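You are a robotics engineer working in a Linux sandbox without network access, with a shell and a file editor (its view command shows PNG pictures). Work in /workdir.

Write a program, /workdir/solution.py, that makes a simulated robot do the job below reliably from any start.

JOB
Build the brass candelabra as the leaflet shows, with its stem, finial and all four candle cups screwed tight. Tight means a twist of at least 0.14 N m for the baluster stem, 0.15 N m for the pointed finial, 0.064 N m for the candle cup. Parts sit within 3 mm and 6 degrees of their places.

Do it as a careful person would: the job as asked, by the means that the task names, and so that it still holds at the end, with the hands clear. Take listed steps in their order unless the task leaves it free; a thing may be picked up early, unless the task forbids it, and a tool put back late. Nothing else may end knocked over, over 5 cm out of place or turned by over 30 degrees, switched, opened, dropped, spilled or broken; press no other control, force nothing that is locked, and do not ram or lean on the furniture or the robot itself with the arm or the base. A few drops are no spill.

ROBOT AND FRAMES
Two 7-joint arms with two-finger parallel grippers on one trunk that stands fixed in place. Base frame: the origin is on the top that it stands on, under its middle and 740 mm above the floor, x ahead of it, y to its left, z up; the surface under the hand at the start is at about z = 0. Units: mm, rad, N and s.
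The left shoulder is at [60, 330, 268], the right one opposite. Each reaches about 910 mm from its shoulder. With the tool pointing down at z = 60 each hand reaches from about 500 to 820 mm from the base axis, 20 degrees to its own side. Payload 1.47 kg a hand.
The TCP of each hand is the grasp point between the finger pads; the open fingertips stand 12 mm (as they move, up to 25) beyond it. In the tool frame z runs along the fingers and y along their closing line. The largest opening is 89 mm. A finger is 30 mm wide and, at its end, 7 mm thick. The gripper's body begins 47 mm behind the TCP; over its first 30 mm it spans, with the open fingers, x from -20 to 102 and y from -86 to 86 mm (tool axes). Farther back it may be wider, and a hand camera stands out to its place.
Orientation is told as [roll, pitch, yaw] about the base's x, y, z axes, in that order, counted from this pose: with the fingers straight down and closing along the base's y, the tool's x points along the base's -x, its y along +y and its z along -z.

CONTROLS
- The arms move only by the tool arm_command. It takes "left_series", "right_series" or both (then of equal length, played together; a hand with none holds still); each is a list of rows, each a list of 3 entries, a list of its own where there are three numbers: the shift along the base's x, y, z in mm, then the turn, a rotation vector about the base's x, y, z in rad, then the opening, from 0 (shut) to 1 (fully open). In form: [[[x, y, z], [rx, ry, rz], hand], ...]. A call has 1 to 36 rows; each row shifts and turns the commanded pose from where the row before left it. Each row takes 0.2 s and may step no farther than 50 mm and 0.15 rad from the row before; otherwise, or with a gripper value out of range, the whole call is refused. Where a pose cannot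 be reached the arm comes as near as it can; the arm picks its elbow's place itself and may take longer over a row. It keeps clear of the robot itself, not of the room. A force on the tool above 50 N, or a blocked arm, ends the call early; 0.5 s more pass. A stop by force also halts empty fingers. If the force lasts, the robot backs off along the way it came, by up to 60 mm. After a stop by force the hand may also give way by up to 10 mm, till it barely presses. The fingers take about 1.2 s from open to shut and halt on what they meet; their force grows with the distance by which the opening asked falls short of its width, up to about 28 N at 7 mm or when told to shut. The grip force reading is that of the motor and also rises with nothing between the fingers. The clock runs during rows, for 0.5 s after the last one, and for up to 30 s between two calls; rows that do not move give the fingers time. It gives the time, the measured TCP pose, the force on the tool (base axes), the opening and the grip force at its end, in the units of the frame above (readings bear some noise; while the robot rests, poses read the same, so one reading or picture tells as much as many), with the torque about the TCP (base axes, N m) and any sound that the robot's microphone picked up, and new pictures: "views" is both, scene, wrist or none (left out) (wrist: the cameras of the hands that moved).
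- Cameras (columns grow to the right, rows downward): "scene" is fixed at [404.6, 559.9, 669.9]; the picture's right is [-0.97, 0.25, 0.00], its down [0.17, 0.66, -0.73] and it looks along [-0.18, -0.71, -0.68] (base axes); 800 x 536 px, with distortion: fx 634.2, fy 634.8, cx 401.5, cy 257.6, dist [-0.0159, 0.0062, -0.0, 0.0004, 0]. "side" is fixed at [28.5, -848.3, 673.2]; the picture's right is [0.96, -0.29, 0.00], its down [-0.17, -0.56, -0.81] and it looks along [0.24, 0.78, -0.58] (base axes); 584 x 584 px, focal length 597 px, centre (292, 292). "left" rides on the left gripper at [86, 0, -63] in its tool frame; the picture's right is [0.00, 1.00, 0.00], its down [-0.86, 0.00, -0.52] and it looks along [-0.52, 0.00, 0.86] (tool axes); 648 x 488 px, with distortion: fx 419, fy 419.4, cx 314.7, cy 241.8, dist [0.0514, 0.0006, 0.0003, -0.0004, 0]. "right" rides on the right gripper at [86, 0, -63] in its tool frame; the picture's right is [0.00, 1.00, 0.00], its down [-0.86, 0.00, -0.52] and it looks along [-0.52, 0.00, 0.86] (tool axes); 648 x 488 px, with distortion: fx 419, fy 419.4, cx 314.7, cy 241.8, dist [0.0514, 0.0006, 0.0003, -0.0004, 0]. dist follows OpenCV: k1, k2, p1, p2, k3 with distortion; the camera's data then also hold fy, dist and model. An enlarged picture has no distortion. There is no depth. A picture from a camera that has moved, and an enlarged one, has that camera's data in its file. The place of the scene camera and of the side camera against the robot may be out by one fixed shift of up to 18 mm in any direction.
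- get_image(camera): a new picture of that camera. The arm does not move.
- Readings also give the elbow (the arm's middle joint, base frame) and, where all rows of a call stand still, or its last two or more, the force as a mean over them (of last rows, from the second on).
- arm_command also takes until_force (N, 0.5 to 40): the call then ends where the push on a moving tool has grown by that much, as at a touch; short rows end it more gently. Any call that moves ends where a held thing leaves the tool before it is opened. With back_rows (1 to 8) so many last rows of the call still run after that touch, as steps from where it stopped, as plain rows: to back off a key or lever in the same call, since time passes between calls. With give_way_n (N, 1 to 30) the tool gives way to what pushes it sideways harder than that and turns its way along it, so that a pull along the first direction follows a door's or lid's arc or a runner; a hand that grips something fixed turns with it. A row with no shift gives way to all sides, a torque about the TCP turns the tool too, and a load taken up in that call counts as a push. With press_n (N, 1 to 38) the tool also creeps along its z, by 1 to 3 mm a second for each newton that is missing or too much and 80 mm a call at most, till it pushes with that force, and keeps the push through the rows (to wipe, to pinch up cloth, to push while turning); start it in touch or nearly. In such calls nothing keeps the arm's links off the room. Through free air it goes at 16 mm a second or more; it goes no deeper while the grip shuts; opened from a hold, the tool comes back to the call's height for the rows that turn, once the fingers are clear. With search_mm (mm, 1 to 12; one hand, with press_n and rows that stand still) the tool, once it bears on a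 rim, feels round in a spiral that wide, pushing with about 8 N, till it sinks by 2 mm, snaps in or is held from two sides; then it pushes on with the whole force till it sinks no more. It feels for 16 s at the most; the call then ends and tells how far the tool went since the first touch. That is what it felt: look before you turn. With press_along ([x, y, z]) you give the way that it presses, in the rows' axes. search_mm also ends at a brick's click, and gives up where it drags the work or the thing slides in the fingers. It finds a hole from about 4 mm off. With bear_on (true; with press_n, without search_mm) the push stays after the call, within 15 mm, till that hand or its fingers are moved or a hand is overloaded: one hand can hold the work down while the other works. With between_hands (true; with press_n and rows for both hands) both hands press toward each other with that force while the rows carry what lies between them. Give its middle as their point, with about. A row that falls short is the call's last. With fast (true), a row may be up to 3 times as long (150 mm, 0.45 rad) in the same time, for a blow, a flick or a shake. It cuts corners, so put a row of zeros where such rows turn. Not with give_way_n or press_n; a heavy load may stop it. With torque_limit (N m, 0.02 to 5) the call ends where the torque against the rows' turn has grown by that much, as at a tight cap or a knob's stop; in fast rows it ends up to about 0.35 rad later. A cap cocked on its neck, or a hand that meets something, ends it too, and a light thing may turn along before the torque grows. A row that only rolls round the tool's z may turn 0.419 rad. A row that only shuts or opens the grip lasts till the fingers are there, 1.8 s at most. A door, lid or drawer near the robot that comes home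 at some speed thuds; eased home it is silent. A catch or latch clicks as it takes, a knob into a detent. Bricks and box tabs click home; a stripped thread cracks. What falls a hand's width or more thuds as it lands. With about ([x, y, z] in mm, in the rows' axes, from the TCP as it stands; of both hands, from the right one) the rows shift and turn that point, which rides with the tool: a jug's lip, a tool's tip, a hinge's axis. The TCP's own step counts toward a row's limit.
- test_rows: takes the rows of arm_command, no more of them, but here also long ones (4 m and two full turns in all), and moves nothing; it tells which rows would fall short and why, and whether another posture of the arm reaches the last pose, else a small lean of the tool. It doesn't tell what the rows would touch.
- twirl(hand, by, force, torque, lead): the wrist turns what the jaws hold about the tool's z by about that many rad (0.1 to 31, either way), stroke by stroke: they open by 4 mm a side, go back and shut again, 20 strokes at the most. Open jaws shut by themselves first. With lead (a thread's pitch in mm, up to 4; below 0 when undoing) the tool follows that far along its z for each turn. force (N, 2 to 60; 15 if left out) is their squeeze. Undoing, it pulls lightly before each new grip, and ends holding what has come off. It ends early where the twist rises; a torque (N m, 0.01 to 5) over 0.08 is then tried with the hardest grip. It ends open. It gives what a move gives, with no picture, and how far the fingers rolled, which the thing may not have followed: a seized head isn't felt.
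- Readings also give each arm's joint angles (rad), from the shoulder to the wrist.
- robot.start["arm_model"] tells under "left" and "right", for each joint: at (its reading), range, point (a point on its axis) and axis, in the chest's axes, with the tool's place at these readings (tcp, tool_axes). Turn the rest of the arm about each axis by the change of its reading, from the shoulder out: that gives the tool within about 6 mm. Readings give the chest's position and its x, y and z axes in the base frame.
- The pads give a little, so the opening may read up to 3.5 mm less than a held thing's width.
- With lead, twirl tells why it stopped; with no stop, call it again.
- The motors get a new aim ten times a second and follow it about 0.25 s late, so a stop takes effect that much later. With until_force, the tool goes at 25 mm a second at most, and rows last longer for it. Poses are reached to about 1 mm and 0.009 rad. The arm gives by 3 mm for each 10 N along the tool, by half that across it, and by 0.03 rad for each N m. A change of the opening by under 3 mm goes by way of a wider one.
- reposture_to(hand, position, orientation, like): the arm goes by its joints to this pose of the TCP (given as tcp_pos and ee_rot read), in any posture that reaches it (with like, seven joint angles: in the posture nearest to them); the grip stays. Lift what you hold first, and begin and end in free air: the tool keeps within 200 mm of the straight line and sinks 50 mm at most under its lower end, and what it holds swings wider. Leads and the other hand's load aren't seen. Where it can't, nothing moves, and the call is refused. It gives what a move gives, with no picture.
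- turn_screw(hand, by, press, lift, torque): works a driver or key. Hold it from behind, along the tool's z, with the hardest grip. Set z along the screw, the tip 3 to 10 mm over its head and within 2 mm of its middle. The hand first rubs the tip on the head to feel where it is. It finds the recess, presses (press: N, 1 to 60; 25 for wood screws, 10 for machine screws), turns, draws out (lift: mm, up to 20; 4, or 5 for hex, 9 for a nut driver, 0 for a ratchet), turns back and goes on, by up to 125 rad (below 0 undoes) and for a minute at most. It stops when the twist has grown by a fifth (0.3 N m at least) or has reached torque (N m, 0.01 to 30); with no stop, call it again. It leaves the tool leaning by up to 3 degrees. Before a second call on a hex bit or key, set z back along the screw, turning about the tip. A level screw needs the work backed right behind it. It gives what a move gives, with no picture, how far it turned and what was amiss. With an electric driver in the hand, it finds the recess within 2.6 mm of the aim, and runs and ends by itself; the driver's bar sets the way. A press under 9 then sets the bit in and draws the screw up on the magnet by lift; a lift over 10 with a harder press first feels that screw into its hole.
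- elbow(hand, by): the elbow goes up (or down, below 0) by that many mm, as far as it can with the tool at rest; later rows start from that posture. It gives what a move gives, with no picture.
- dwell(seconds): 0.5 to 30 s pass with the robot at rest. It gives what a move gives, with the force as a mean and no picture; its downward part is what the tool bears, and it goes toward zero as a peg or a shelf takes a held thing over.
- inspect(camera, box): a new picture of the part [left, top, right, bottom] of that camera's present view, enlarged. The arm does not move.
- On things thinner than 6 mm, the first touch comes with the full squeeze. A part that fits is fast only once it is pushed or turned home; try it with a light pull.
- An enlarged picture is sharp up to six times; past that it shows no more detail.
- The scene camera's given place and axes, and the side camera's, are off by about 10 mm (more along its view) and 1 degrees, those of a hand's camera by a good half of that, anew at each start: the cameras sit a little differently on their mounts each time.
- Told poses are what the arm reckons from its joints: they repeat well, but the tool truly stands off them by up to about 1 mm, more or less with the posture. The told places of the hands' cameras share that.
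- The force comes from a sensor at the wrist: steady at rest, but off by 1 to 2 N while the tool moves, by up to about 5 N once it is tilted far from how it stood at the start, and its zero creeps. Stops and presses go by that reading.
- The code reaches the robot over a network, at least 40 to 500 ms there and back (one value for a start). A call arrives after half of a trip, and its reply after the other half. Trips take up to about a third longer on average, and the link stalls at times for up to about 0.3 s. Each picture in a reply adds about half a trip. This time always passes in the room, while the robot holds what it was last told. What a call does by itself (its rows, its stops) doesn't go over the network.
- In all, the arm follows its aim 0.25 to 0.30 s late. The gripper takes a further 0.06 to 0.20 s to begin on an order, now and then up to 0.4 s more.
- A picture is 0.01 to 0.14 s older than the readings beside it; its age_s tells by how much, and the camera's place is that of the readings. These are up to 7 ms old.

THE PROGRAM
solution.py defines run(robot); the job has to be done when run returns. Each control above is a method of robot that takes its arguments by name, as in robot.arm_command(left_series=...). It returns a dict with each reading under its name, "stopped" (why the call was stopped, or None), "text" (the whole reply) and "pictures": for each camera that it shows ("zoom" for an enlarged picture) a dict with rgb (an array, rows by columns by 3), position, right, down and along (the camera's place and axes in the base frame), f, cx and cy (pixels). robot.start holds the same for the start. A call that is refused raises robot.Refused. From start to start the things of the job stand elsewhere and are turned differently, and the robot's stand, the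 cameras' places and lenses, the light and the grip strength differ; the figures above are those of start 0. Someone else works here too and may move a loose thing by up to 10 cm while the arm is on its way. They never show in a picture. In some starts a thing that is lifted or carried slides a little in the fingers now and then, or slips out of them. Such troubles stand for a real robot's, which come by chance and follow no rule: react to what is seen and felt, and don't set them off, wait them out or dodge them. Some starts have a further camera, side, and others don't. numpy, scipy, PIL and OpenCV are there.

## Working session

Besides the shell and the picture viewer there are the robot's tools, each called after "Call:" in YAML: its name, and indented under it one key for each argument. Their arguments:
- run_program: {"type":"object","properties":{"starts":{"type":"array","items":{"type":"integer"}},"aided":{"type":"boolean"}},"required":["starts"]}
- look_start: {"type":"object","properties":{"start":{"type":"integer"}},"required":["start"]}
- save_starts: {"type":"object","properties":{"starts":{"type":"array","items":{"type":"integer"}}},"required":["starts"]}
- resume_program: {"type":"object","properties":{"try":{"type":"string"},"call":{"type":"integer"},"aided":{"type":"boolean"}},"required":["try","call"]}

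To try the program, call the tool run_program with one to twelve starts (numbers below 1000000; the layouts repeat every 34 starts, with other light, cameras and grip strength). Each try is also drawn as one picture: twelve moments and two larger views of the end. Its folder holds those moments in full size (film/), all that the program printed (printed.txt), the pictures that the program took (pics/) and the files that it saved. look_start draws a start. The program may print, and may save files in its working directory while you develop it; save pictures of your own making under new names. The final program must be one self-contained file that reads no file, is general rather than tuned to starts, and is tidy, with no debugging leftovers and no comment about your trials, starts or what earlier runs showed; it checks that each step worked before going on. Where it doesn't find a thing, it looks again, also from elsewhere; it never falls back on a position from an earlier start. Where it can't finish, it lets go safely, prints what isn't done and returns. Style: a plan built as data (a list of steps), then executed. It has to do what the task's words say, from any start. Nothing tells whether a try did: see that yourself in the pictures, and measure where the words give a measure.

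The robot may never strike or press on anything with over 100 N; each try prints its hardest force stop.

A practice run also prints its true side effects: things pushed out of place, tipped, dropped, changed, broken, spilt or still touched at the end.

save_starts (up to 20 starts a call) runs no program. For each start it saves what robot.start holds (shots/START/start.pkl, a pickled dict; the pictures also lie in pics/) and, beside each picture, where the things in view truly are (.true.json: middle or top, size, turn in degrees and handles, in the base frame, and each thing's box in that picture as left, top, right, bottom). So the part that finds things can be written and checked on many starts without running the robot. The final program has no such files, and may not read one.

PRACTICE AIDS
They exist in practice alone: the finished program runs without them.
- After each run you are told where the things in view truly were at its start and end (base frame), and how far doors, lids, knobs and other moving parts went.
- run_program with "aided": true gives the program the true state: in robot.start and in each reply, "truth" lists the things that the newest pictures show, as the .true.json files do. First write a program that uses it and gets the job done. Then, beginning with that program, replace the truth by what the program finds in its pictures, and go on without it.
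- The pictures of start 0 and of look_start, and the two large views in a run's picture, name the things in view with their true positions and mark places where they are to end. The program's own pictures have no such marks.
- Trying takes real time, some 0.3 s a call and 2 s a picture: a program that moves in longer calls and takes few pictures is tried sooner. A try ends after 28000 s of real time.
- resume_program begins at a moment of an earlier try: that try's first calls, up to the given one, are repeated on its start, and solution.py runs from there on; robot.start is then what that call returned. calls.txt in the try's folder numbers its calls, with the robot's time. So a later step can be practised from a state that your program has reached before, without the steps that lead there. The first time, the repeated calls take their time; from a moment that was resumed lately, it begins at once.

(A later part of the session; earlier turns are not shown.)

```bash
cd /workdir; cat src/g_ground.py src/h_hand.py
```

```text
# ---------------------------------------------------------------- everything else on the table

POSTS = (((60, 330), 50, 330), ((60, -330), 50, 330), ((0, 0), 52, 330))  # the robot's own: place, radius, height
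LEAFLET_SLOPE = 1.8  # the leaflets stand at the back, leaning away from the robot


def plane_sweep(views, levels, step):
    """For each level and cell: how many views see it, the share that see bare table through it, and how their colours differ."""
    images = []
    for view in views:
        table, light = view.table(), np.log(cv2.GaussianBlur(np.float32(view.rgb[..., 1]), (0, 0), 1.2) + 6)
        light -= np.median(light[table > 0.5]) if table.mean() > 0.02 else np.median(light)
        colour = np.dstack([cv2.GaussianBlur(view.hues(), (0, 0), 1) * np.float32([3, 2]),
                            3.1 * light - 2.5 * cv2.GaussianBlur(light, (0, 0), 4)])
        image = np.dstack([colour, (colour ** 2).sum(2), table, np.ones_like(table)]) * view.lens.beside_fingers[..., None]
        images.append(cv2.resize(image, None, fx=0.5, fy=0.5, interpolation=cv2.INTER_AREA))
    result = []
    for height in levels:
        total = sum(laid_flat(view, image, height, step) for view, image in zip(views, images))
        count = np.maximum(total[..., 5], 1)
        spread = (total[..., 3] - (total[..., :3] ** 2).sum(2) / count + 0.15) / np.maximum(count - 1, 0.3)
        result.append((count, total[..., 4] / count, cv2.blur(np.sqrt(np.maximum(spread, 0)), (3, 3))))
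    return np.moveaxis(result, 1, 0)


class Ground:
    """A height map of what stands on the table besides the parts."""

    STEP = 4.0

    def __init__(self, views, parts):
        levels = np.r_[0:60:4, 60:270:8]
        count, bare, spread = plane_sweep(views, levels, self.STEP)
        solid = np.cumprod((bare[1:] < 0.15) & (count[1:] > 1.5), axis=0).sum(0)
        hull = ndimage.median_filter(levels[np.cumprod(bare[1:] < 0.15, axis=0).sum(0)], 3)
        spread += 0.0002 * levels[:, None, None] + (np.arange(len(levels))[:, None, None] > solid)
        heights = ndimage.median_filter(levels[np.where(spread.min(0) < 0.45, spread.argmin(0), solid)], 3)
        tall = ndimage.binary_dilation(cv2.blur(np.float32(heights > 80), (15, 15)) > 0.3, iterations=6)
        self.places = grid(*map(np.arange, heights.shape)) * self.STEP + WORK_AREA[0]
        leaflets = ndimage.binary_dilation(tall, iterations=12) & (self.places[..., 0] > 400) & ndimage.binary_opening(hull > 4, iterations=6)
        leaflets = ndimage.binary_dilation(np.cumsum(ndimage.binary_dilation(leaflets, np.ones((1, 7))), axis=0) > 0)
        slopes = np.minimum(LEAFLET_SLOPE * self.STEP * (np.cumsum(leaflets, axis=0) + 0.5), levels[-1])
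        heights = np.where(leaflets, slopes, np.where(tall, hull, heights))

        covered = cKDTree(np.concatenate([part.skin[:, :2] for part in parts] + [[(-1e3, 0)]])).query(self.places)[0] < 7
        heights = heights[tuple(ndimage.distance_transform_edt(covered, return_distances=False, return_indices=True))]
        self.heights = np.where(covered, ndimage.minimum_filter(heights, 3), heights)
        unsure = (count[0] < 2.5) | (self.places[..., 0] < 10)
        for place, radius, _ in POSTS:
            unsure |= apart(self.places, place) < radius + 30
        self.heights[unsure] = 0
        border = np.pad(np.zeros_like(unsure[:-1, 1:-1]), ((0, 1), (1, 1)), constant_values=True)
        self.room = self.STEP * ndimage.distance_transform_edt(~(border | unsure | ndimage.binary_opening(self.heights > 2)))
        self.elbow_room = self.STEP * ndimage.distance_transform_edt(~(border | ndimage.binary_opening(self.heights > 130, iterations=2)))
        lowest = ndimage.minimum_filter(self.heights, 3)
        self.points = np.concatenate([np.insert(self.places[(self.heights >= z) & (lowest <= z)], 2, z, 1)[::1 if z < 50 else 3]
                                      for z in levels[2:]])

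    def at(self, values, places):
        index = np.moveaxis((np.asarray(places)[..., :2] - WORK_AREA[0]) / self.STEP, -1, 0)
        return ndimage.map_coordinates(values, index, order=0, mode="nearest")


# ---------------------------------------------------------------- one arm with its gripper and camera

FULL_GAP = 89.0


class Setback(Exception):
    """A step did not work out, and may be tried again."""


class Lost(Setback):
    """Things are not where they were taken to be, and have to be looked for anew."""


def fingertip(gap):
    """How far the fingertips stand beyond the TCP."""
    return np.interp(gap, (0, 30, 48, 56, 70, 89), (25, 24.5, 22.5, 21.5, 18, 12))


def gripper_boxes(gap):
    """Boxes (lowest and highest corners) that hold the gripper, in the tool's frame folded onto y > 0; the fingers come first."""
    pad, tip = gap / 2, fingertip(gap)
    return np.float32([[(-15, pad, tip - 8), (15, pad + 8, tip)], [(-16, pad, tip - 44), (16, pad + 14, tip - 8)],
                       [(-15, pad, -35), (15, pad + 26, tip - 44)], [(-15, 8, -75), (15, 55 + 0.35 * gap, -35)],
                       [(-22, -1, -80), (22, 54, -45)], [(-38, -1, -165), (38, 54, -80)], [(-42, -1, -260), (42, 42, -165)],
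                       [(72, -1, -104), (112, 17, -60)], [(36, -1, -130), (80, 16, -88)], [(-58, -1, -125), (-33, 16, -79)]])


def gripper_points(gap, spacing, boxes=slice(None)):
    """Points all through some of the gripper's boxes."""
    points = np.concatenate([grid(*(np.linspace(a, b, int((b - a) / spacing) + 2) for a, b in zip(low, high))).reshape(-1, 3)
                             for low, high in gripper_boxes(gap)[boxes]])
    return np.concatenate([points, points * [1, -1, 1]])


def between(start, end, count):
    """Poses evenly spaced from one pose (left out) to another."""
    shares = np.arange(1, count + 1)[:, None] / count
    frames = np.tile(np.eye(4), (count, 1, 1))
    frames[:, :3, 3] = start[:3, 3] + shares * (end - start)[:3, 3]
    frames[:, :3, :3] = turn(shares * rotation_vector(end[:3, :3] @ start[:3, :3].T)) @ start[:3, :3]
    return frames


def rows_through(frames, step):
    rows = []
    for start, end in itertools.pairwise(frames):
        shift, twist = (end - start)[:3, 3], rotation_vector(end[:3, :3] @ start[:3, :3].T)
        count = int(max(length(shift) / step, length(twist) / 0.14)) + 1
        rows += [(shift / count, twist / count)] * count
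    return rows


class Hand:
    STILL = (np.zeros(3), np.zeros(3))

    def __init__(self, robot, side):
        self.robot, self.side, self.outward = robot, side, 1 if side == "left" else -1
        self.chain, self.lens = Chain(robot.start, side), Lens()
        self.opening, self.parked, self.presents = 1.0, False, False
        self.held, self.hold, self.pinch = None, None, None  # the part in the fingers, its pose in the tool's frame, and where it is held
        self.way_out = []  # the places by which the hand came down
        self.read(robot.start)

    def read(self, reply):
        position, angles, self.force, self.torque, self.gap, self.joints = (
            np.array(reply[f"{self.side}_{name}"], float)
            for name in ("tcp_pos", "ee_rot", "force", "wrist_torque", "finger_gap", "joint angles"))
        self.tool = pose(position, Rotation.from_euler("xyz", angles).as_matrix() @ TOOL_DOWN)
        self.stopped = reply.get("stopped")
        if self.held:
            self.held.frame = self.tool @ self.hold
        trace(self, reply)  # DEV

    def series(self, rows):
        return {f"{self.side}_series": [[shift.tolist(), twist.tolist(), self.opening] for shift, twist in rows]}

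    def command(self, rows, **options):
        """Plays the rows (shift, turn); tells whether they ran to their end."""
        self.parked = False
        for first in range(0, len(rows), 36):
            self.read(self.robot.arm_command(**self.series(rows[first:first + 36]), **options))
            self.check_hold()
            if self.stopped:
                return False
        return True

    def check_hold(self):
        stopped = self.stopped
        if self.held and stopped and "changed by" not in stopped and "torque" not in stopped:
            self.read(self.robot.dwell(seconds=1.2))
            self.stopped = stopped
        if self.held and self.gap < 2.5:
            kind, self.held, self.presents = self.held.kind, None, False
            raise Lost(f"the {kind} has slipped out of the fingers")

    def move(self, *frames, step=45.0, guard=None, settle=0):
        """Goes through the poses in straight lines; with a guard (N), a touch ends the move. Tells whether it arrived."""
        options = {"until_force": guard} if guard else {}
        ran = self.command(rows_through([self.tool, *frames], step) + [self.STILL] * settle, **options)
        if ran and not self.is_at(frames[-1]):
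            ran = self.command(rows_through([self.tool, frames[-1]], 5) + [self.STILL], until_force=guard or 6)
        return ran and self.is_at(frames[-1])

    def go(self, *frames, **options):
        if not self.move(*frames, **options):
            raise Setback(f"the {self.side} hand did not get there ({self.stopped or 'out of reach'})")

    def is_at(self, frame):
        return length((frame - self.tool)[:3, 3]) < 4 and length(rotation_vector(frame[:3, :3] @ self.tool[:3, :3].T)) < 0.04

    def can_move(self, *frames):
        rows = rows_through([self.tool, *frames], 45)
        if len(rows) > 36:
            rows = [((end - start)[:3, 3], rotation_vector(end[:3, :3] @ start[:3, :3].T))
                    for start, end in itertools.pairwise([self.tool, *frames])]
        text = self.robot.test_rows(**self.series(rows))["text"]
        note("test", text[:200])  # DEV
        return "fall short" not in text

    def swing(self, frame, joints):
        """Goes to a pose by the joints; tells whether it arrived."""
        self.parked = False
        angles = Rotation.from_matrix(frame[:3, :3] @ TOOL_DOWN).as_euler("xyz")
        try:
            self.read(self.robot.reposture_to(hand=self.side, position=frame[:3, 3].tolist(), orientation=angles.tolist(),
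                                              like=joints.tolist()))
        except self.robot.Refused as refusal:
            note("refused", refusal)  # DEV
            return False
        self.check_hold()
        return self.is_at(frame)

    def set_gap(self, gap):
        self.opening = float(np.clip(gap / FULL_GAP, 0, 1))
        self.command([self.STILL])

    def let_go(self, gap):
        self.held, self.presents = None, False
        self.set_gap(gap)

    def roll(self, by, step=0.41, axis=None, lift=0.0, **options):
        """Rolls the tool about its z or another axis, rising by `lift` meanwhile."""
        axis, count = self.tool[:3, 2] if axis is None else axis, int(abs(by) / step) + 1
        return self.command([(Z * lift / count, axis * by / count)] * count + [self.STILL], **options)

    def roll_room(self, way):
        """How far the last joint can roll the tool about its z (way 1) or back (way -1)."""
        _, _, axes = self.chain.forward(self.joints[None])
        way *= np.sign(axes[0, 6] @ self.tool[:3, 2])
        return float(self.chain.limits[1, 6] - way * self.joints[6])

    def view(self, point=None, radius=None):
        """A picture of the hand's camera, enlarged round a point if one is given."""
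        if point is None:
            return View(self.robot.get_image(camera=self.side)["pictures"][self.side], self.lens, self.tool[:3, 3])
        whole = self.robot.start["pictures"][self.side]
        local, size = apply(inverse(self.tool @ CAMERA_ON_TOOL @ self.lens.mount), point), np.array(whole["rgb"].shape[1::-1])
        middle = local[:2] / max(local[2], 1) * whole["f"] + (whole["cx"], whole["cy"])
        half = size / 2 * np.clip(2 * radius * whole["f"] / max(local[2], 1) / size[1], 1 / 6, 1)
        middle = np.clip(middle, half, size - half)
        box = np.round([*(middle - half), *(middle + half)]).astype(int).tolist()
        return View(self.robot.inspect(camera=self.side, box=box)["pictures"]["zoom"], self.lens, self.tool[:3, 3])

    def surface(self, spacing, boxes=slice(None)):
        return apply(self.tool, gripper_points(float(self.gap), spacing, boxes))
```

```bash
cd /workdir; cat src/i_plan.py
```

```text
# ---------------------------------------------------------------- planning grasps and routes

SAFE_HEIGHT = 330.0
STEPS_ROUND = np.arange(24) * np.pi / 12


@dataclass(frozen=True)
class Pinch:
    """Where the pads may close on a part: across the axis through a point, the fingertips reaching `depth` past it."""
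    point: tuple
    width: float
    depth: float
    axis: tuple = (0, 0, 1)
    closing: tuple = None  # the line along which they close, unless the part is round there
    cost: float = 0.0
    firm: bool = True  # lets the part be fitted; other pinches only serve to move it or hand it over
    aside: float = 0.0  # how far below the middle of leaning pads the point lies


PINCHES = {
    "foot": [Pinch((0, 0, 42), 7.6, 6.5), Pinch((0, 0, 43), 7.6, 4, cost=2, aside=9)],
    "stem": [Pinch((0, 0, 104), 26, 26), Pinch((0, 0, 42), 29.6, 9, cost=3), Pinch((0, 0, 44), 29.6, 6, cost=1, firm=False, aside=5)],
    "hub": [Pinch((0, 0, 9), 55.8, 5), Pinch((0, 0, 12), 55.8, 5, cost=2, aside=7)],
    "finial": [Pinch((0, 0, 41), 23.6, 10), Pinch((0, 0, 41), 23.6, 6, cost=1), Pinch((0, 0, 41), 23.6, 5, cost=1, firm=False, aside=7)],
    "pan": [Pinch((0, 0, 9), 47.5, 7), Pinch((0, 0, 9), 47.5, 3.5, cost=2), Pinch((0, 0, 9), 47.5, 4, cost=3, aside=7),
            Pinch((0, 0, 6), 47.5, 2, cost=3, firm=False)],
    "cup": [Pinch((0, 0, 33), 28, 13), Pinch((0, 0, 30), 27, 8, cost=1), Pinch((0, 0, 30), 27, 6, cost=1, firm=False, aside=5),
            Pinch((0, 0, 22), 27, 5, cost=2, firm=False, aside=-5)],
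    "arm": [Pinch((24, 0, 26), 8.6, 7.5, closing=(0, 1, 0)), Pinch((21, 0, 28.5), 8.6, 3.5, closing=(0, 1, 0), cost=1.5),
            Pinch((10, 0, 27), 11, 7, closing=(0, 1, 0), cost=1.5), Pinch((32, 0, 18), 8.6, 4, axis=(0.68, 0, -0.73), cost=4),
            Pinch((ARM_REACH, 0, 44.5), 20, 6.5, cost=2, firm=False), Pinch((ARM_REACH, 0, 44.5), 20, 3.5, cost=3, firm=False),
            Pinch((0, 0, -2), 8, 3, closing=(1, 0, 0), cost=0.5, firm=False),
            Pinch((0, 0, -2), 8, 0.5, closing=(1, 0, 0), cost=1.5, firm=False)],
}


@dataclass(frozen=True, eq=False)
class Grasp:
    tool: np.ndarray  # the tool's pose in the part's frame
    pinch: Pinch

    @property
    def gap(self):
        """The opening with which the fingers come and go."""
        return self.pinch.width + (11 if self.pinch.width < 15 else 14)


def box_distances(frame, gap, points):
    """The distance of each point from the fingers (first row) and from the rest of the gripper; negative within."""
    local = np.float32(apply(inverse(frame), points))
    local[:, 1] = np.abs(local[:, 1])
    boxes = gripper_boxes(gap)[:, :, None]
    distances = np.maximum(boxes[:, 0] - local, local - boxes[:, 1]).max(2)
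    return np.array([distances[:2].min(0), distances[2:].min(0)])


def grasps_of(part):
    """Every grasp on a part in which only the pads meet it; on a part that lies, one of them comes straight from above."""
    grasps, up, lies = [], part.frame[2, :3], np.sin(part.tilt) > 0.3
    for pinch in PINCHES[part.kind]:
        axis = unit(np.array(pinch.axis, float))
        first = np.array(pinch.closing, float) if pinch.closing else unit(np.cross(axis, up)) if lies else Y
        tipped = np.arctan2(np.cross(axis, up) @ first, axis @ up) if lies else 0.0
        for side, lean in itertools.product(STEPS_ROUND[::12 if pinch.closing else 1], STEPS_ROUND):
            closing = turn(axis * side) @ first
            along = turn(closing * (lean + tipped * (1 if closing @ first > 0 else -1))) @ -axis
            across = np.cross(closing, along)
            tcp = pinch.point - along * (fingertip(pinch.width) - pinch.depth) + across * pinch.aside * np.sign(across @ up)
            grasp = Grasp(pose(tcp, np.c_[across, closing, along]), pinch)
            if along @ up < -0.45 and box_distances(grasp.tool, grasp.gap, part.shape.skin).min() > 1.5:
                grasps.append(grasp)
    return grasps


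def lean_of(tools):
    return np.arccos(np.clip(-tools[..., 2, 2], -1, 1))


def lean_cost(tools):
    """An upright tool is best; of a leaning one, the camera should be on top."""
    return 1.5 * lean_of(tools) + 1.5 * lean_of(tools) ** 2 + 2 * np.maximum(0, -tools[..., 2, 0])


@dataclass
class Goal:
    """Where a part is to go: any of some poses, each with a cost."""
    frames: list
    suits: Callable  # tells for a grasp which of the tool's poses there will do
    costs: np.ndarray = 0.0
    depth: float = 0.0  # how far the part goes down over a stud or into a hole
    lean_weight: float = 0.6

    def tool_costs(self, grasp):
        ends = np.array(self.frames) @ grasp.tool
        return np.where(self.suits(grasp, ends), self.costs + self.lean_weight * lean_cost(ends), np.inf)


@dataclass
class Route:
    """The way down to a tool pose: from a gate in free air, by a pose to look from."""
    hand: Hand
    gate: np.ndarray
    hover: np.ndarray
    end: np.ndarray
    joints: np.ndarray  # at the gate
    cost: float
    goal: np.ndarray = None  # the part's pose at the end


@dataclass
class Transfer:
    part: Part
    grasp: Grasp
    fetch: Route
    bring: Route
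    cost: float


class Planner:
    """Rates tool poses and routes among the ground and some solids (sets of points)."""

    def __init__(self, ground, solids, dead_ends):
        self.dead_ends = dead_ends
        posts = [np.c_[place + radius * np.c_[np.cos(STEPS_ROUND), np.sin(STEPS_ROUND)], np.full(24, z)]
                 for place, radius, height in POSTS for z in range(10, height, 12)]
        self.hard = cKDTree(np.concatenate(solids + posts))
        self.soft = cKDTree(ground.points)
        self.room = cKDTree(np.concatenate(solids + [ground.points]))

    def crowding(self, frame, gap, load=None, gap_at_end=None):
        """The cost of having the gripper (with the points of a load) at a pose; infinite where it would hit a part."""
        corners = np.concatenate([grid(*box.T).reshape(-1, 3) for box in gripper_boxes(gap)[:8]])
        corners[:8, 2] += fingertip(gap_at_end or gap) - fingertip(gap)
        heights = frame[2, 3] + corners[:, 0] * frame[2, 0] - np.abs(corners[:, 1] * frame[2, 1]) + corners[:, 2] * frame[2, 2]
        if heights[:16].min() < 1 or heights[16:].min() < 12:
            return np.inf
        cost = 0.0
        for tree, hit in ((self.hard, np.inf), (self.soft, 2.0)):
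            near = tree.data[tree.query_ball_point(apply(frame, np.array([15, 0, -100])), 175)]
            if len(near):
                margins = box_distances(frame, gap, near) - np.array([[1.0], [5.0]])
                worst = margins.min()
                cost += 2 * max(0, 1 - max(worst, 0) / 8) ** 2 + (hit * (1 + np.sum(margins < -1) / 8) if worst < 0 else 0)
            if load is not None and tree.query(apply(frame, load), distance_upper_bound=5)[0].min() < 5:
                cost += 3 * hit
        return cost

    def posture_costs(self, hand, joints):
        """The cost of each posture: its strain, and how near the links come to the table, the things on it and the robot."""
        links = hand.chain.links(joints)
        cost = hand.chain.strain(joints) + 4 * np.maximum(0, 0.3 - np.abs(joints[:, 5]))
        room = np.minimum(self.room.query(links[:, 5:], distance_upper_bound=100)[0], links[:, 5:, 2]).min(1)
        cost += np.where(room < 58, np.inf, np.maximum(0, 85 - room) / 10)
        for place, radius, height in POSTS:
            own = place[1] * hand.outward > 0
            nearest = np.hypot(apart(links[:, 8:], place), np.maximum(links[:, 8:, 2] - height, 0)).min(1)
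            needed = 150 if own else 160 if place[1] else 110
            cost += np.where(nearest < needed - 25, np.inf, np.maximum(0, needed + 15 - nearest) / 8)
        return cost

    def postures(self, hand, frames):
        """The best posture for each tool pose, and its cost."""
        joints, reached = hand.chain.solve_anew(np.array(frames))
        costs = np.full(reached.shape, np.inf)
        if reached.any():
            costs[reached] = self.posture_costs(hand, joints[reached])
        for i, frame in enumerate(frames):
            if any(side == hand.side and length((frame - end)[:3, 3]) < 40 and (frame[:3, :3] * end[:3, :3]).sum() > 1 + 2 * np.cos(width)
                   for side, end, width in self.dead_ends):
                costs[i] = np.inf
        return joints[np.arange(len(frames)), costs.argmin(1)], costs.min(1)

    def follow(self, hand, start, end, joints, gap, load=None):
        """The posture after a straight move and the move's worst cost."""
        frames = between(start, end, int(max(length((end - start)[:3, 3]) / 30, angle(start[:3, 0], end[:3, 0]) / 0.3)) + 1)
        postures = []
        for frame in frames:
            solved, reached = hand.chain.solve(frame[None], joints[None], steps=8)
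            if not reached[0] or np.abs(solved[0] - joints).max() > 0.8:
                return joints, np.inf
            joints = solved[0]
            postures.append(joints)
        return joints, self.posture_costs(hand, np.array(postures)).max() + max(self.crowding(frame, gap, load) for frame in frames)

    def route(self, hand, end, joints, gap, backs, load=None):
        """The first clear way out from a tool pose, backing off by one of the given shifts and then rising; or None."""
        for back in backs:
            hover = shifted(end, back)
            at_hover, cost = self.follow(hand, end, hover, joints, gap)
            if np.isinf(cost) or np.isinf(self.crowding(hover, gap, load)):
                continue
            rise, inward = max(SAFE_HEIGHT - hover[2, 3], 1), unit((hand.chain.shoulder - hover[:3, 3]) * [1, 1, 0])
            for shift in (rise * Z, rise * Z - 0.5 * rise * end[:3, 2] * [1, 1, 0], rise * Z + 0.5 * rise * inward, rise * Z - 0.5 * rise * inward):
                at_gate, more = self.follow(hand, hover, shifted(hover, shift), at_hover, gap, load)
                if more < cost + 4:
                    return Route(hand, shifted(hover, shift), hover, end, at_gate, max(cost, more))
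        return None

    def bring(self, hand, part, grasp, goal):
        """The cheapest route that brings a part, held with this grasp, down onto the goal; or None."""
        ends, load = np.array(goal.frames) @ grasp.tool, apply(inverse(grasp.tool), part.shape.skin[:150])
        (joints, strains), extras = self.postures(hand, ends), goal.tool_costs(grasp)
        best, tries = None, 0
        for i in np.argsort(strains + extras):
            if np.isinf(strains[i] + extras[i]) or tries > 5 or (best and strains[i] + extras[i] > best.cost - 0.5):
                break
            crowding = self.crowding(ends[i], grasp.gap, gap_at_end=grasp.pinch.width)
            if np.isfinite(crowding):
                tries += 1
                route = self.route(hand, ends[i], joints[i], grasp.gap, [(goal.depth + up) * Z for up in (55, 85, 30)], load)
                if route:
                    route.cost, route.goal = max(route.cost, strains[i] + crowding) + extras[i], goal.frames[i]
                    best = route if not best or route.cost < best.cost else best
        return best

    def transfer(self, hands, part, goal, onward=None):
        """The cheapest way to take a part to a goal, or None; onward is the planner for the way from the pick on."""
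        picks = []
        for grasp in grasps_of(part):
            at_goal = goal.tool_costs(grasp).min()
            picks.append((grasp.pinch.cost + lean_cost(part.frame @ grasp.tool) + at_goal, at_goal, grasp))
        picks = sorted((pick for pick in picks if np.isfinite(pick[0])), key=lambda pick: pick[0])
        queue, best, order = [], None, itertools.count()
        for _ in range(40):
            while picks and (not queue or picks[0][0] < queue[0][0]):
                batch, picks = picks[:48], picks[48:]
                batch = [(cost + self.crowding(part.frame @ grasp.tool, grasp.gap, gap_at_end=grasp.pinch.width), at_goal, grasp)
                         for cost, at_goal, grasp in batch]
                batch = [pick for pick in batch if np.isfinite(pick[0])]
                for hand in hands if batch else ():
                    postures = self.postures(hand, [part.frame @ grasp.tool for _, _, grasp in batch])
                    for (cost, at_goal, grasp), joints, strain in zip(batch, *postures):
                        if np.isfinite(strain):
                            heapq.heappush(queue, (cost + strain, next(order), strain, at_goal, hand, grasp, joints))
            if not queue or (best and queue[0][0] > best.cost - 1):
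                break
            cost, _, strain, at_goal, hand, grasp, joints = heapq.heappop(queue)
            end, load = part.frame @ grasp.tool, apply(inverse(grasp.tool), part.shape.skin[:150])
            fetch = self.route(hand, end, joints, grasp.gap, [-back * end[:3, 2] for back in (130, 190, 80)], load)
            bring = fetch and (onward or self).bring(hand, part, grasp, goal)
            if bring:
                cost += 0.5 * max(0, fetch.cost - strain) + bring.cost - at_goal
                best = Transfer(part, grasp, fetch, bring, cost) if not best or cost < best.cost else best
            if fetch and part.kind != "arm" and not (bring and part.kind == "hub"):
                queue = sorted(entry for entry in queue if entry[4] is not hand or entry[5].pinch is not grasp.pinch
                               or np.abs(entry[5].tool[2, :3] - grasp.tool[2, :3]).max() > 0.01)
        return best
```

```bash
cd /workdir; cat src/j_bench.py src/k_handle.py
```

```text
# ---------------------------------------------------------------- the bench: what lies where, and getting about

STATIONS = (((230, 120), (480, 120), (500, 400), (300, 430)),
            ((250, 0), (420, 30), (560, 280), (420, 520), (230, 560), (280, 250)))
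FOUND = 0.15  # the share of a part's edges that have to be seen where it is taken to be


class Bench:
    """The two hands, and what they have found on the table."""

    def __init__(self, robot):
        self.robot, self.hands = robot, [Hand(robot, "left"), Hand(robot, "right")]
        self.parts, self.ground, self.site, self.dead_ends = [], None, None, []
        self.surveys, self.stale = 0, True

    def loose(self, kind=None):
        return [part for part in self.parts if not part.mounted and kind in (None, part.kind)]

    def mounted(self, kind=None):
        return [part for part in self.parts if part.mounted and kind in (None, part.kind)]

    def other(self, hand):
        return self.hands[hand is self.hands[0]]

    def planner(self, without=None, givers=()):
        solids = [part.skin for part in self.parts if part is not without] + [hand.surface(5) for hand in givers]
        return Planner(self.ground, solids, self.dead_ends)

    def givers(self):
        return [hand for hand in self.hands if hand.presents]

    def rise(self, hand):
        """Takes the hand up into free air, the way it came."""
        places = hand.way_out or [np.r_[hand.tool[:2, 3], SAFE_HEIGHT - 15]]
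        frames, hand.way_out = [pose(place, hand.tool[:3, :3]) for place in places if place[2] > hand.tool[2, 3] + 3], []
        if frames:
            hand.move(*frames)

    def over(self, hand, heading, reach, height):
        return tool_down(hand.chain.shoulder * [1, 1, 0] + turn(heading * Z) @ X * reach + height * Z, heading + np.pi)

    def park(self, hand):
        if not hand.parked:
            self.rise(hand)
            hand.parked = self.swing(hand, self.over(hand, hand.outward, 560, 420))

    def swing(self, hand, frame, joints=None):
        """Goes through free air to a pose, by a higher way where the direct one is not clear; tells whether it arrived."""
        joints = hand.chain.posture(frame) if joints is None else joints
        if self.swing_is_clear(hand, joints) and hand.swing(frame, joints):
            return True
        for position in (hand.tool[:3, 3], frame[:3, 3]):
            high = self.over(hand, bearing(position - hand.chain.shoulder), 400, 450)
            hand.swing(high, hand.chain.posture(high))
        return hand.swing(frame, joints)

    def swing_is_clear(self, hand, joints):
        if self.ground is None:
            return True
        frames = hand.chain.forward(np.linspace(hand.joints, joints, 14)[1:-1])[0]
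        planner, load = self.planner(hand.held), apply(hand.hold, hand.held.shape.skin[:150]) if hand.held else None
        return all(planner.crowding(frame, float(hand.gap), load) < 0.5 for frame in frames)

    def travel(self, hand, frame, joints=None):
        if not self.other(hand).presents:
            self.park(self.other(hand))
        self.rise(hand)
        return self.swing(hand, frame, joints)

    def enter(self, route):
        """Goes to a route's gate and on to its hover; tells whether the arm can get to its end."""
        hand = route.hand
        if not self.travel(hand, route.gate, route.joints) or not hand.can_move(route.hover, route.end):
            self.dead_ends.append((hand.side, route.end, 0.32))
            return False
        hand.way_out = [route.hover[:3, 3], route.gate[:3, 3]]
        hand.go(route.hover, settle=1)
        return True

    def make_room(self):
        """Brings the hands up, the left one to its own side."""
        for hand in self.hands:
            hand.move(shifted(hand.tool, max(350 - hand.tool[2, 3], 0) * Z))
        self.hands[0].move(tool_down((400, max(250, self.hands[0].tool[1, 3]), 350), 0))

    def orbit(self, hand, place, slant=np.pi / 4):
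        """Four pictures from above a place, a quarter turn apart."""
        if not self.travel(hand, tool_down((*place, SAFE_HEIGHT - 10), bearing(place - hand.chain.shoulder[:2]) + slant)):
            return []
        way, views = 1 if hand.roll_room(1) > hand.roll_room(-1) else -1, []
        for by in (0, 1, 1, 1):
            hand.roll(way * by * np.pi / 2)
            views.append(hand.view())
        return views

    def survey(self, stations):
        views = []
        for hand in sorted(self.hands, key=lambda hand: hand.parked):
            hand.set_gap(FULL_GAP)
            own = []
            for x, y in stations:
                own += self.orbit(hand, np.array([x, y * hand.outward]), np.pi / 4 + 0.25 * (self.surveys % 3 == 2))
            if hand.lens.beside_fingers is None:
                learn_table_tint(hand.lens, own)
                calibrate(hand.lens, own)
            views += own
        self.surveys += 1
        return views

    def take_stock(self):
        """Finds every part that is not yet on the candelabra, and what else stands on the table."""
        views, mounted = [], self.mounted()
        wanted = {kind: count - len(self.mounted(kind)) for kind, count in COUNTS.items()}
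        for stations in STATIONS:
            views += self.survey(stations)
            if mounted:
                self.find_candelabra(views)
            self.parts = mounted + find_parts(views, wanted, mounted)
            if len(self.parts) == sum(COUNTS.values()):
                break
        self.ground, self.stale = Ground(views, self.parts), False
        keep(self, views)  # DEV

    def find_candelabra(self, views):
        """Follows the candelabra, should it have been pushed or turned."""
        foot = self.mounted("foot")[0]
        seen = self.refit(foot, views_of(foot, views), (3, 3, 1, 0.1, 0.1, 0.1), play=0.6)
        seen = seen if seen.support > FOUND else next(iter(find_parts(views, {"foot": 1})), foot)
        self.move_candelabra((seen.frame - foot.frame)[:3, 3] * [1, 1, 0])
        marks = self.mounted("arm") or self.mounted("hub")

        def seen_turned(by):
            fits = []
            for part in marks[:2]:
                guess = Part(part.kind, turned(part.frame, by * Z, foot.centre))
                fits.append(fit(part.shape, guess.frame, views_of(guess, views)[:4], (2, 2, 1, 0.1, 0.1, 2), reach=(4, 2), play=0.6))
            more = np.mean([rotation_vector(frame[:3, :3] @ part.frame[:3, :3].T)[2] for (frame, _), part in zip(fits, marks)])
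            return sum(support for _, support in fits) - 0.02 * abs(by), more

        if marks:
            self.move_candelabra(by=max(map(seen_turned, np.arange(-10, 11) * 0.075))[1])

    def move_candelabra(self, shift=np.zeros(3), by=0.0):
        centre = self.mounted("foot")[0].centre
        for part in self.mounted():
            part.frame = shifted(turned(part.frame, by * Z, centre), shift)
        self.site = (centre + shift)[:2]

    def shot(self, hand, point, radius):
        """An enlarged picture, with what the hands put in its way."""
        view = hand.view(point, radius)
        view.screens = np.concatenate([hand.surface(1.5, slice(2))] + [other.surface(1.5, slice(4)) for other in self.givers()])
        view.load = apply(hand.held.frame, hand.held.shape.points) if hand.held else np.zeros((0, 3))
        return view

    def look(self, hand, point, radius):
        """Two enlarged pictures of a place, from either side of a roll of the tool; the last from where the hand stands."""
        home, planner = hand.tool, self.planner(hand.held, self.givers())
        load = apply(hand.hold, hand.held.shape.skin[:150]) if hand.held else None
        for by in sorted((1.55, -1.55, 0.9, -0.9), key=lambda by: (-abs(by), -hand.roll_room(np.sign(by)))):
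            sweep = [home @ pose(rotation=turn(Z * by * share)) for share in (0.25, 0.5, 0.75, 1)]
            sight = apply(inverse(sweep[-1] @ CAMERA_ON_TOOL), point)
            if (hand.roll_room(np.sign(by)) > abs(by) + 0.1 and (np.abs(sight[:2]) < sight[2] * np.array([0.6, 0.45])).all()
                    and max(planner.crowding(frame, float(hand.gap), load) for frame in sweep) < 2 and hand.can_move(sweep[-1])):
                hand.roll(by)
                first = self.shot(hand, point, radius)
                hand.roll(-by)
                break
        else:
            hand.move(shifted(home, 50 * Z), settle=1)
            first = self.shot(hand, point, radius)
            hand.move(home, settle=1)
        return [first, self.shot(hand, point, radius)]

    def refit(self, part, views, slack, **options):
        """The part as the views show it, with an eye to what hides it."""
        near = [apply(other.frame, other.shape.points) for other in self.parts
                if all(other is not hand.held for hand in self.hands) and other is not part and length(other.centre - part.centre) < 130]
        screened = [copy.copy(view) for view in views]
        for view in screened:
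            view.screens = np.concatenate([view.screens, view.load, *near])
        seen = best_fit(part.kind, part.frame, screened, slack, **options)
        record(part, seen, screened)  # DEV
        return seen

    def locate(self, hand, part):
        """Looks closely at a loose part and corrects its pose."""
        upright = part.kind != "arm" and part.tilt < 0.1 and not self.other(hand).presents
        views = self.look(hand, part.centre, 0.55 * part.shape.span + 14)
        slack = (4, 4, 2, 0.1, 0.1, 10) if upright else (4, 4, 3, 5, 5, 5)
        seen = self.refit(part, views, slack, reach=(8, 4, 2, 1))
        if seen.support < 2.3 * FOUND and part.kind == "pan" and part.centre[2] < 10:
            overturned = best_fit("pan", part.frame @ pose(10 * Z, turn(np.pi * X)), views, slack, reach=(8, 4, 2, 1))
            if overturned.support > max(seen.support, FOUND):
                part.frame = overturned.frame
                raise Setback("the pan lies the other way up")
        if seen.support < FOUND:
            raise Lost(f"the {part.kind} is no longer where it was")
        rest = min((0, PEG_TOP), key=lambda z: abs(z - seen.frame[2, 3]))
        part.frame = shifted(seen.frame, (rest - seen.frame[2, 3]) * Z) if upright and abs(rest - seen.frame[2, 3]) < 3 else seen.frame


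# ---------------------------------------------------------------- picking up, carrying and setting down

MEETING_POINT = np.array([370.0, 0.0, 335.0])
CLEAR_OF_SITE = 190.0


def spun(frame):
    """A pose in every turn about its own z."""
    return [frame @ pose(rotation=turn(Z * by)) for by in STEPS_ROUND]


def upended(frame, axis):
    """The rotation of a pose, tipped the shortest way till its z lies along the axis."""
    return turn(unit(np.cross(frame[:3, 2], axis)) * angle(frame[:3, 2], axis)) @ frame[:3, :3]


def cramped(places):
    """The cost of working over places, for their nearness to the robot."""
    return sum(5 * ramp((220 if post[1] else 205) - apart(places, post), 0, 50) for post, _, _ in POSTS)


class Handler(Bench):
    """Moves loose parts about."""

    def pick(self, transfer):
        """Takes a part up; tells whether the arm could get to it."""
        part, grasp, hand = transfer.part, transfer.grasp, transfer.fetch.hand
        note("PICK", describe(transfer))  # DEV
        hand.opening = grasp.gap / FULL_GAP
        if not self.enter(transfer.fetch):
            return False
        planned = part.frame
        self.locate(hand, part)
        end = (part.frame if part.kind == "arm" else pose(part.frame[:3, 3], upended(planned, part.frame[:3, 2]))) @ grasp.tool
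        if np.isinf(self.planner(part, self.givers()).crowding(end, grasp.gap - 2, gap_at_end=grasp.pinch.width + 3)):
            raise Setback(f"the {part.kind} lies too near to something for that grasp")
        self.grip(hand, part, end, grasp.pinch)
        giver = self.other(hand)
        if giver.presents:
            giver.let_go(giver.pinch.width + 9)
            giver.go(shifted(giver.tool, -80 * giver.tool[:3, 2]), step=20)
            giver.way_out = []
        hand.go(shifted(hand.tool, 20 * Z), step=5)
        return True

    def grip(self, hand, part, end, pinch):
        """Goes the last of the way to a grasp and shuts the fingers on the part."""
        arrived = (hand.move(shifted(end, -35 * end[:3, 2]), guard=8, settle=1)
                   and (hand.move(end, step=6, guard=7) or hand.move(end, step=2, guard=7)))
        if not arrived:
            self.dead_ends.append((hand.side, end, 0.8))
            raise Lost(f"the hand met something on its way to the {part.kind}")
        hand.move(end, settle=1)
        hand.set_gap(0)
        if not -4.5 < hand.gap - pinch.width < 3:
            if hand.gap > 2.5:
                self.dead_ends.append((hand.side, end, 0.32))
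            hand.set_gap(max(hand.gap, pinch.width) + 12)
            raise Lost(f"the fingers did not shut on the {part.kind}")
        off = apply(inverse(end), hand.tool[:3, 3]) * [1, 0, 1]
        hand.held, hand.hold, hand.pinch = part, shifted(inverse(end) @ part.frame, -off), pinch

    def check_grasp(self, hand):
        """Looks how the part sits in the fingers, where it may have slid or turned."""
        part, axes = hand.held, hand.tool[:3, :3]
        view = self.shot(hand, part.centre - 8 * Z, 0.5 * part.shape.span + 22)
        pivot = apply(part.frame, np.array(hand.pinch.point, float))

        def seen_from(guess, reach=(4, 2, 1)):
            return Part(part.kind, *fit(part.shape, guess, [view], (2, 0.3, 3, 0.7, 3, 1), axes, reach, play=0.2))

        seen = seen_from(part.frame)
        if seen.support < 2.3 * FOUND:
            slides = itertools.product((-10, -5, 0, 5, 10), (-12, -6, 0, 6, 12, 18, 24), (-0.45, -0.3, -0.15, 0, 0.15, 0.3, 0.45))
            rough = [seen_from(shifted(turned(part.frame, by * axes[:, 1], pivot), axes @ (x, 0, z)), (4,)) for x, z, by in slides]
            others = [seen_from(guess.frame) for guess in sorted(rough, key=lambda guess: -guess.support)[:16]]
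            seen = max([seen, *others], key=lambda other: other.support * (1.25 if other is seen else 1))
        record(part, seen, [view], "hold", axes)  # DEV
        moved = (apply(seen.frame, part.shape.skin) - part.skin) @ axes * [1, 1, 0.6]
        if seen.support > FOUND and np.linalg.norm(moved, axis=1).max() > 2:
            hand.hold, part.frame = inverse(hand.tool) @ seen.frame, seen.frame

    def carry(self, hand, goal):
        """Brings the part in the hand to the hover over the goal; gives the route."""
        for _ in range(5):
            route = self.planner(hand.held).bring(hand, hand.held, Grasp(inverse(hand.hold), hand.pinch), goal)
            if not route:
                break
            note("BRING", describe(route))  # DEV
            if self.enter(route):
                self.check_grasp(hand)
                return route
        raise Setback(f"there is no way to bring the {hand.held.kind} there")

    def free_spots(self, part):
        """Flat, open places away from the site, for a part to stand on or, less gladly, to lie with room at its top for a leaning hand."""
        places, radius = self.ground.places[::5, ::5].reshape(-1, 2), part.shape.skin[:, :2].std(0).max() * 1.7
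        others = cKDTree(np.concatenate([other.skin[:, :2] for other in self.parts if other is not part] + [[(-1e3, 0)]]))
        space, room = others.query(places)[0] - radius, self.ground.at(self.ground.room, places) - radius
        costs = (cramped(places) + cramped(places - [30, 0]) + 2 * ramp(60 - space, 0, 45) + ramp(35 - room, 0, 25)
                 + 3 * ramp(170 - self.ground.at(self.ground.elbow_room, places), 0, 80) + apart(places, part.centre) / 1000
                 + 2 * ramp(CLEAR_OF_SITE + radius + 15 - apart(places, self.site), 0, 40) + 2 * ramp(places[:, 0], 480, 560)
                 + sum(0.8 * ramp(apart(places, hand.chain.shoulder), 580, 680) for hand in self.hands))
        costs[(space < 15) | (room < 8) | (apart(places, self.site) < CLEAR_OF_SITE - 25 + radius)] = 100
        laid = upended(part.frame, X) if part.kind == "cup" and part.tilt > 2.2 else part.frame[:3, :3]
        frames, frame_costs = [], []
        for _ in range(4):
            best = costs.argmin()
            for rotation, extra in [(np.eye(3), 0)] + [(laid, 4 if part.kind == "arm" else 8)] * (part.tilt > 0.3):
                points = part.shape.points @ rotation.T
                resting = pose(-np.r_[(rotation @ part.shape.middle)[:2], points[:, 2].min()], rotation)
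                for frame in spun(pose((*places[best], 0)))[::2]:
                    beyond = apply(frame @ resting, np.outer((70, 110, 150), Z))[:, :2]
                    tight = ramp(60 - np.minimum(others.query(beyond)[0], self.ground.at(self.ground.room, beyond)), 0, 60).sum()
                    frames.append(frame @ resting)
                    frame_costs.append(costs[best] + extra + tight * (extra > 4))
            costs[apart(places, places[best]) < 120] = 100
        return Goal(frames, lambda grasp, tools: lean_of(tools) < 1.1, np.array(frame_costs))

    def lower_and_release(self, hand, frame):
        """Sets the part in the hand down on the table, in this pose."""
        part = hand.held
        end = frame @ inverse(hand.hold)
        hand.go(shifted(end, 25 * Z), settle=1)
        hand.move(shifted(end, 5 * Z), step=4, guard=6)
        for _ in range(3):
            hand.move(shifted(end, -4 * Z), step=1.5, guard=4)
            if hand.tool[2, 3] < end[2, 3] + 2.5:
                break
        hand.let_go(hand.pinch.width + 12)
        part.frame = shifted(part.frame, (frame - part.frame)[2, 3] * Z)
        self.stale |= abs(hand.tool[2, 3] - end[2, 3]) > 3 or part.tilt > 0.15
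        self.rise(hand)

    def set_down(self, hand):
        self.lower_and_release(hand, self.carry(hand, self.free_spots(hand.held)).goal)

    def plan_and_pick(self, part, goal, hands=None):
        """Picks a part up so that it can be brought to the goal; gives the hand, or None."""
        for _ in range(5):
            transfer = self.planner(part, self.givers()).transfer(hands or self.hands, part, goal, self.planner(part))
            if not transfer:
                break
            if self.pick(transfer):
                return transfer.fetch.hand
        return None

    def set_aside(self, part):
        """Moves a part to a free spot; tells whether that was possible."""
        hand = self.plan_and_pick(part, self.free_spots(part))
        if hand:
            self.set_down(hand)
        return hand is not None

    def meeting(self, giver, part):
        """Where a hand holds a part out for the other one: an arm upright, by its peg or collar, or an overturned pan from below."""
        taken = apply(tool_down(np.array([24, 0, 43]), 0), gripper_points(20, 8))

        def suits(grasp, tools):
            free = box_distances(grasp.tool, grasp.pinch.width, taken).min() > 7 if part.kind == "arm" else grasp.tool[2, 2] > 0.5
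            return (free and not grasp.pinch.firm) & (tools[:, 1, 2] * giver.outward < -0.55)

        held_out = pose(MEETING_POINT, turn(X * giver.outward * np.pi / 3 * (part.kind == "pan")))
        return Goal([frame @ pose(-part.shape.middle) for frame in spun(held_out)], suits, depth=-30, lean_weight=0.1)

    def hand_over(self, giver, goal):
        """Passes the part in a hand to the other hand; gives that one."""
        giver.go(self.carry(giver, self.meeting(giver, giver.held)).goal @ inverse(giver.hold), settle=1)
        giver.presents = True
        if not self.plan_and_pick(giver.held, goal, [self.other(giver)]):
            raise Setback("the other hand cannot take the part over")
        return self.other(giver)

    def neighbours(self, part, within):
        """The loose parts within a distance of this one, the nearest first."""
        tree = cKDTree(part.skin)
        gaps = [(tree.query(other.skin)[0].min(), other) for other in self.loose() if other is not part and other.kind != "foot"]
        return [other for gap, other in sorted(gaps, key=lambda entry: entry[0]) if gap < within]

    def uncover(self, part):
        """Sets aside what leans on a part."""
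        for other in self.neighbours(part, 5):
            if other.tilt > max(part.tilt, 0.1) or other.skin[:, 2].min() > part.skin[:, 2].min() + 4:
                self.set_aside(other)

    def ways(self, part, goal):
        """The first moves by which a part may get to the goal, cheapest first: their costs, what follows, and the transfers."""
        planner, ways = self.planner(part), []

        def consider(sequel, extra, hands, first_goal):
            transfer = planner.transfer(hands, part, first_goal)
            if transfer:
                ways.append((transfer.cost + extra, sequel, transfer))

        consider("fit", 0, self.hands, goal)
        if not ways or ways[0][0] > 6:
            consider("set down", 7 if part.kind == "arm" else 3, self.hands, self.free_spots(part))
            for giver in self.hands if part.tilt > {"arm": 0.6, "pan": 2}.get(part.kind, np.inf) else ():
                consider("hand over", 2 if part.kind == "arm" else -5, [giver], self.meeting(giver, part))
        return sorted(ways, key=lambda way: way[0])

    def take(self, part, goal):
        """Gets a part into a hand, by a grasp that suits the goal; gives the hand."""
        self.uncover(part)
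        relays = 0
        for _ in range(14):
            if self.stale:
                raise Lost("a part may have moved as it was set down")
            ways = [way for way in self.ways(part, goal) if relays < 2 or way[1] != "set down"]
            if (not ways or ways[0][0] > 16) and any(self.set_aside(other) for other in self.neighbours(part, 40)):
                continue
            if not ways:
                break
            _, sequel, transfer = ways[0]
            hand = transfer.fetch.hand
            if self.pick(transfer):
                if sequel != "set down":
                    return hand if sequel == "fit" else self.hand_over(hand, goal)
                self.set_down(hand)
                relays += 1
        raise Setback(f"there is no way to take the {part.kind} there")
```

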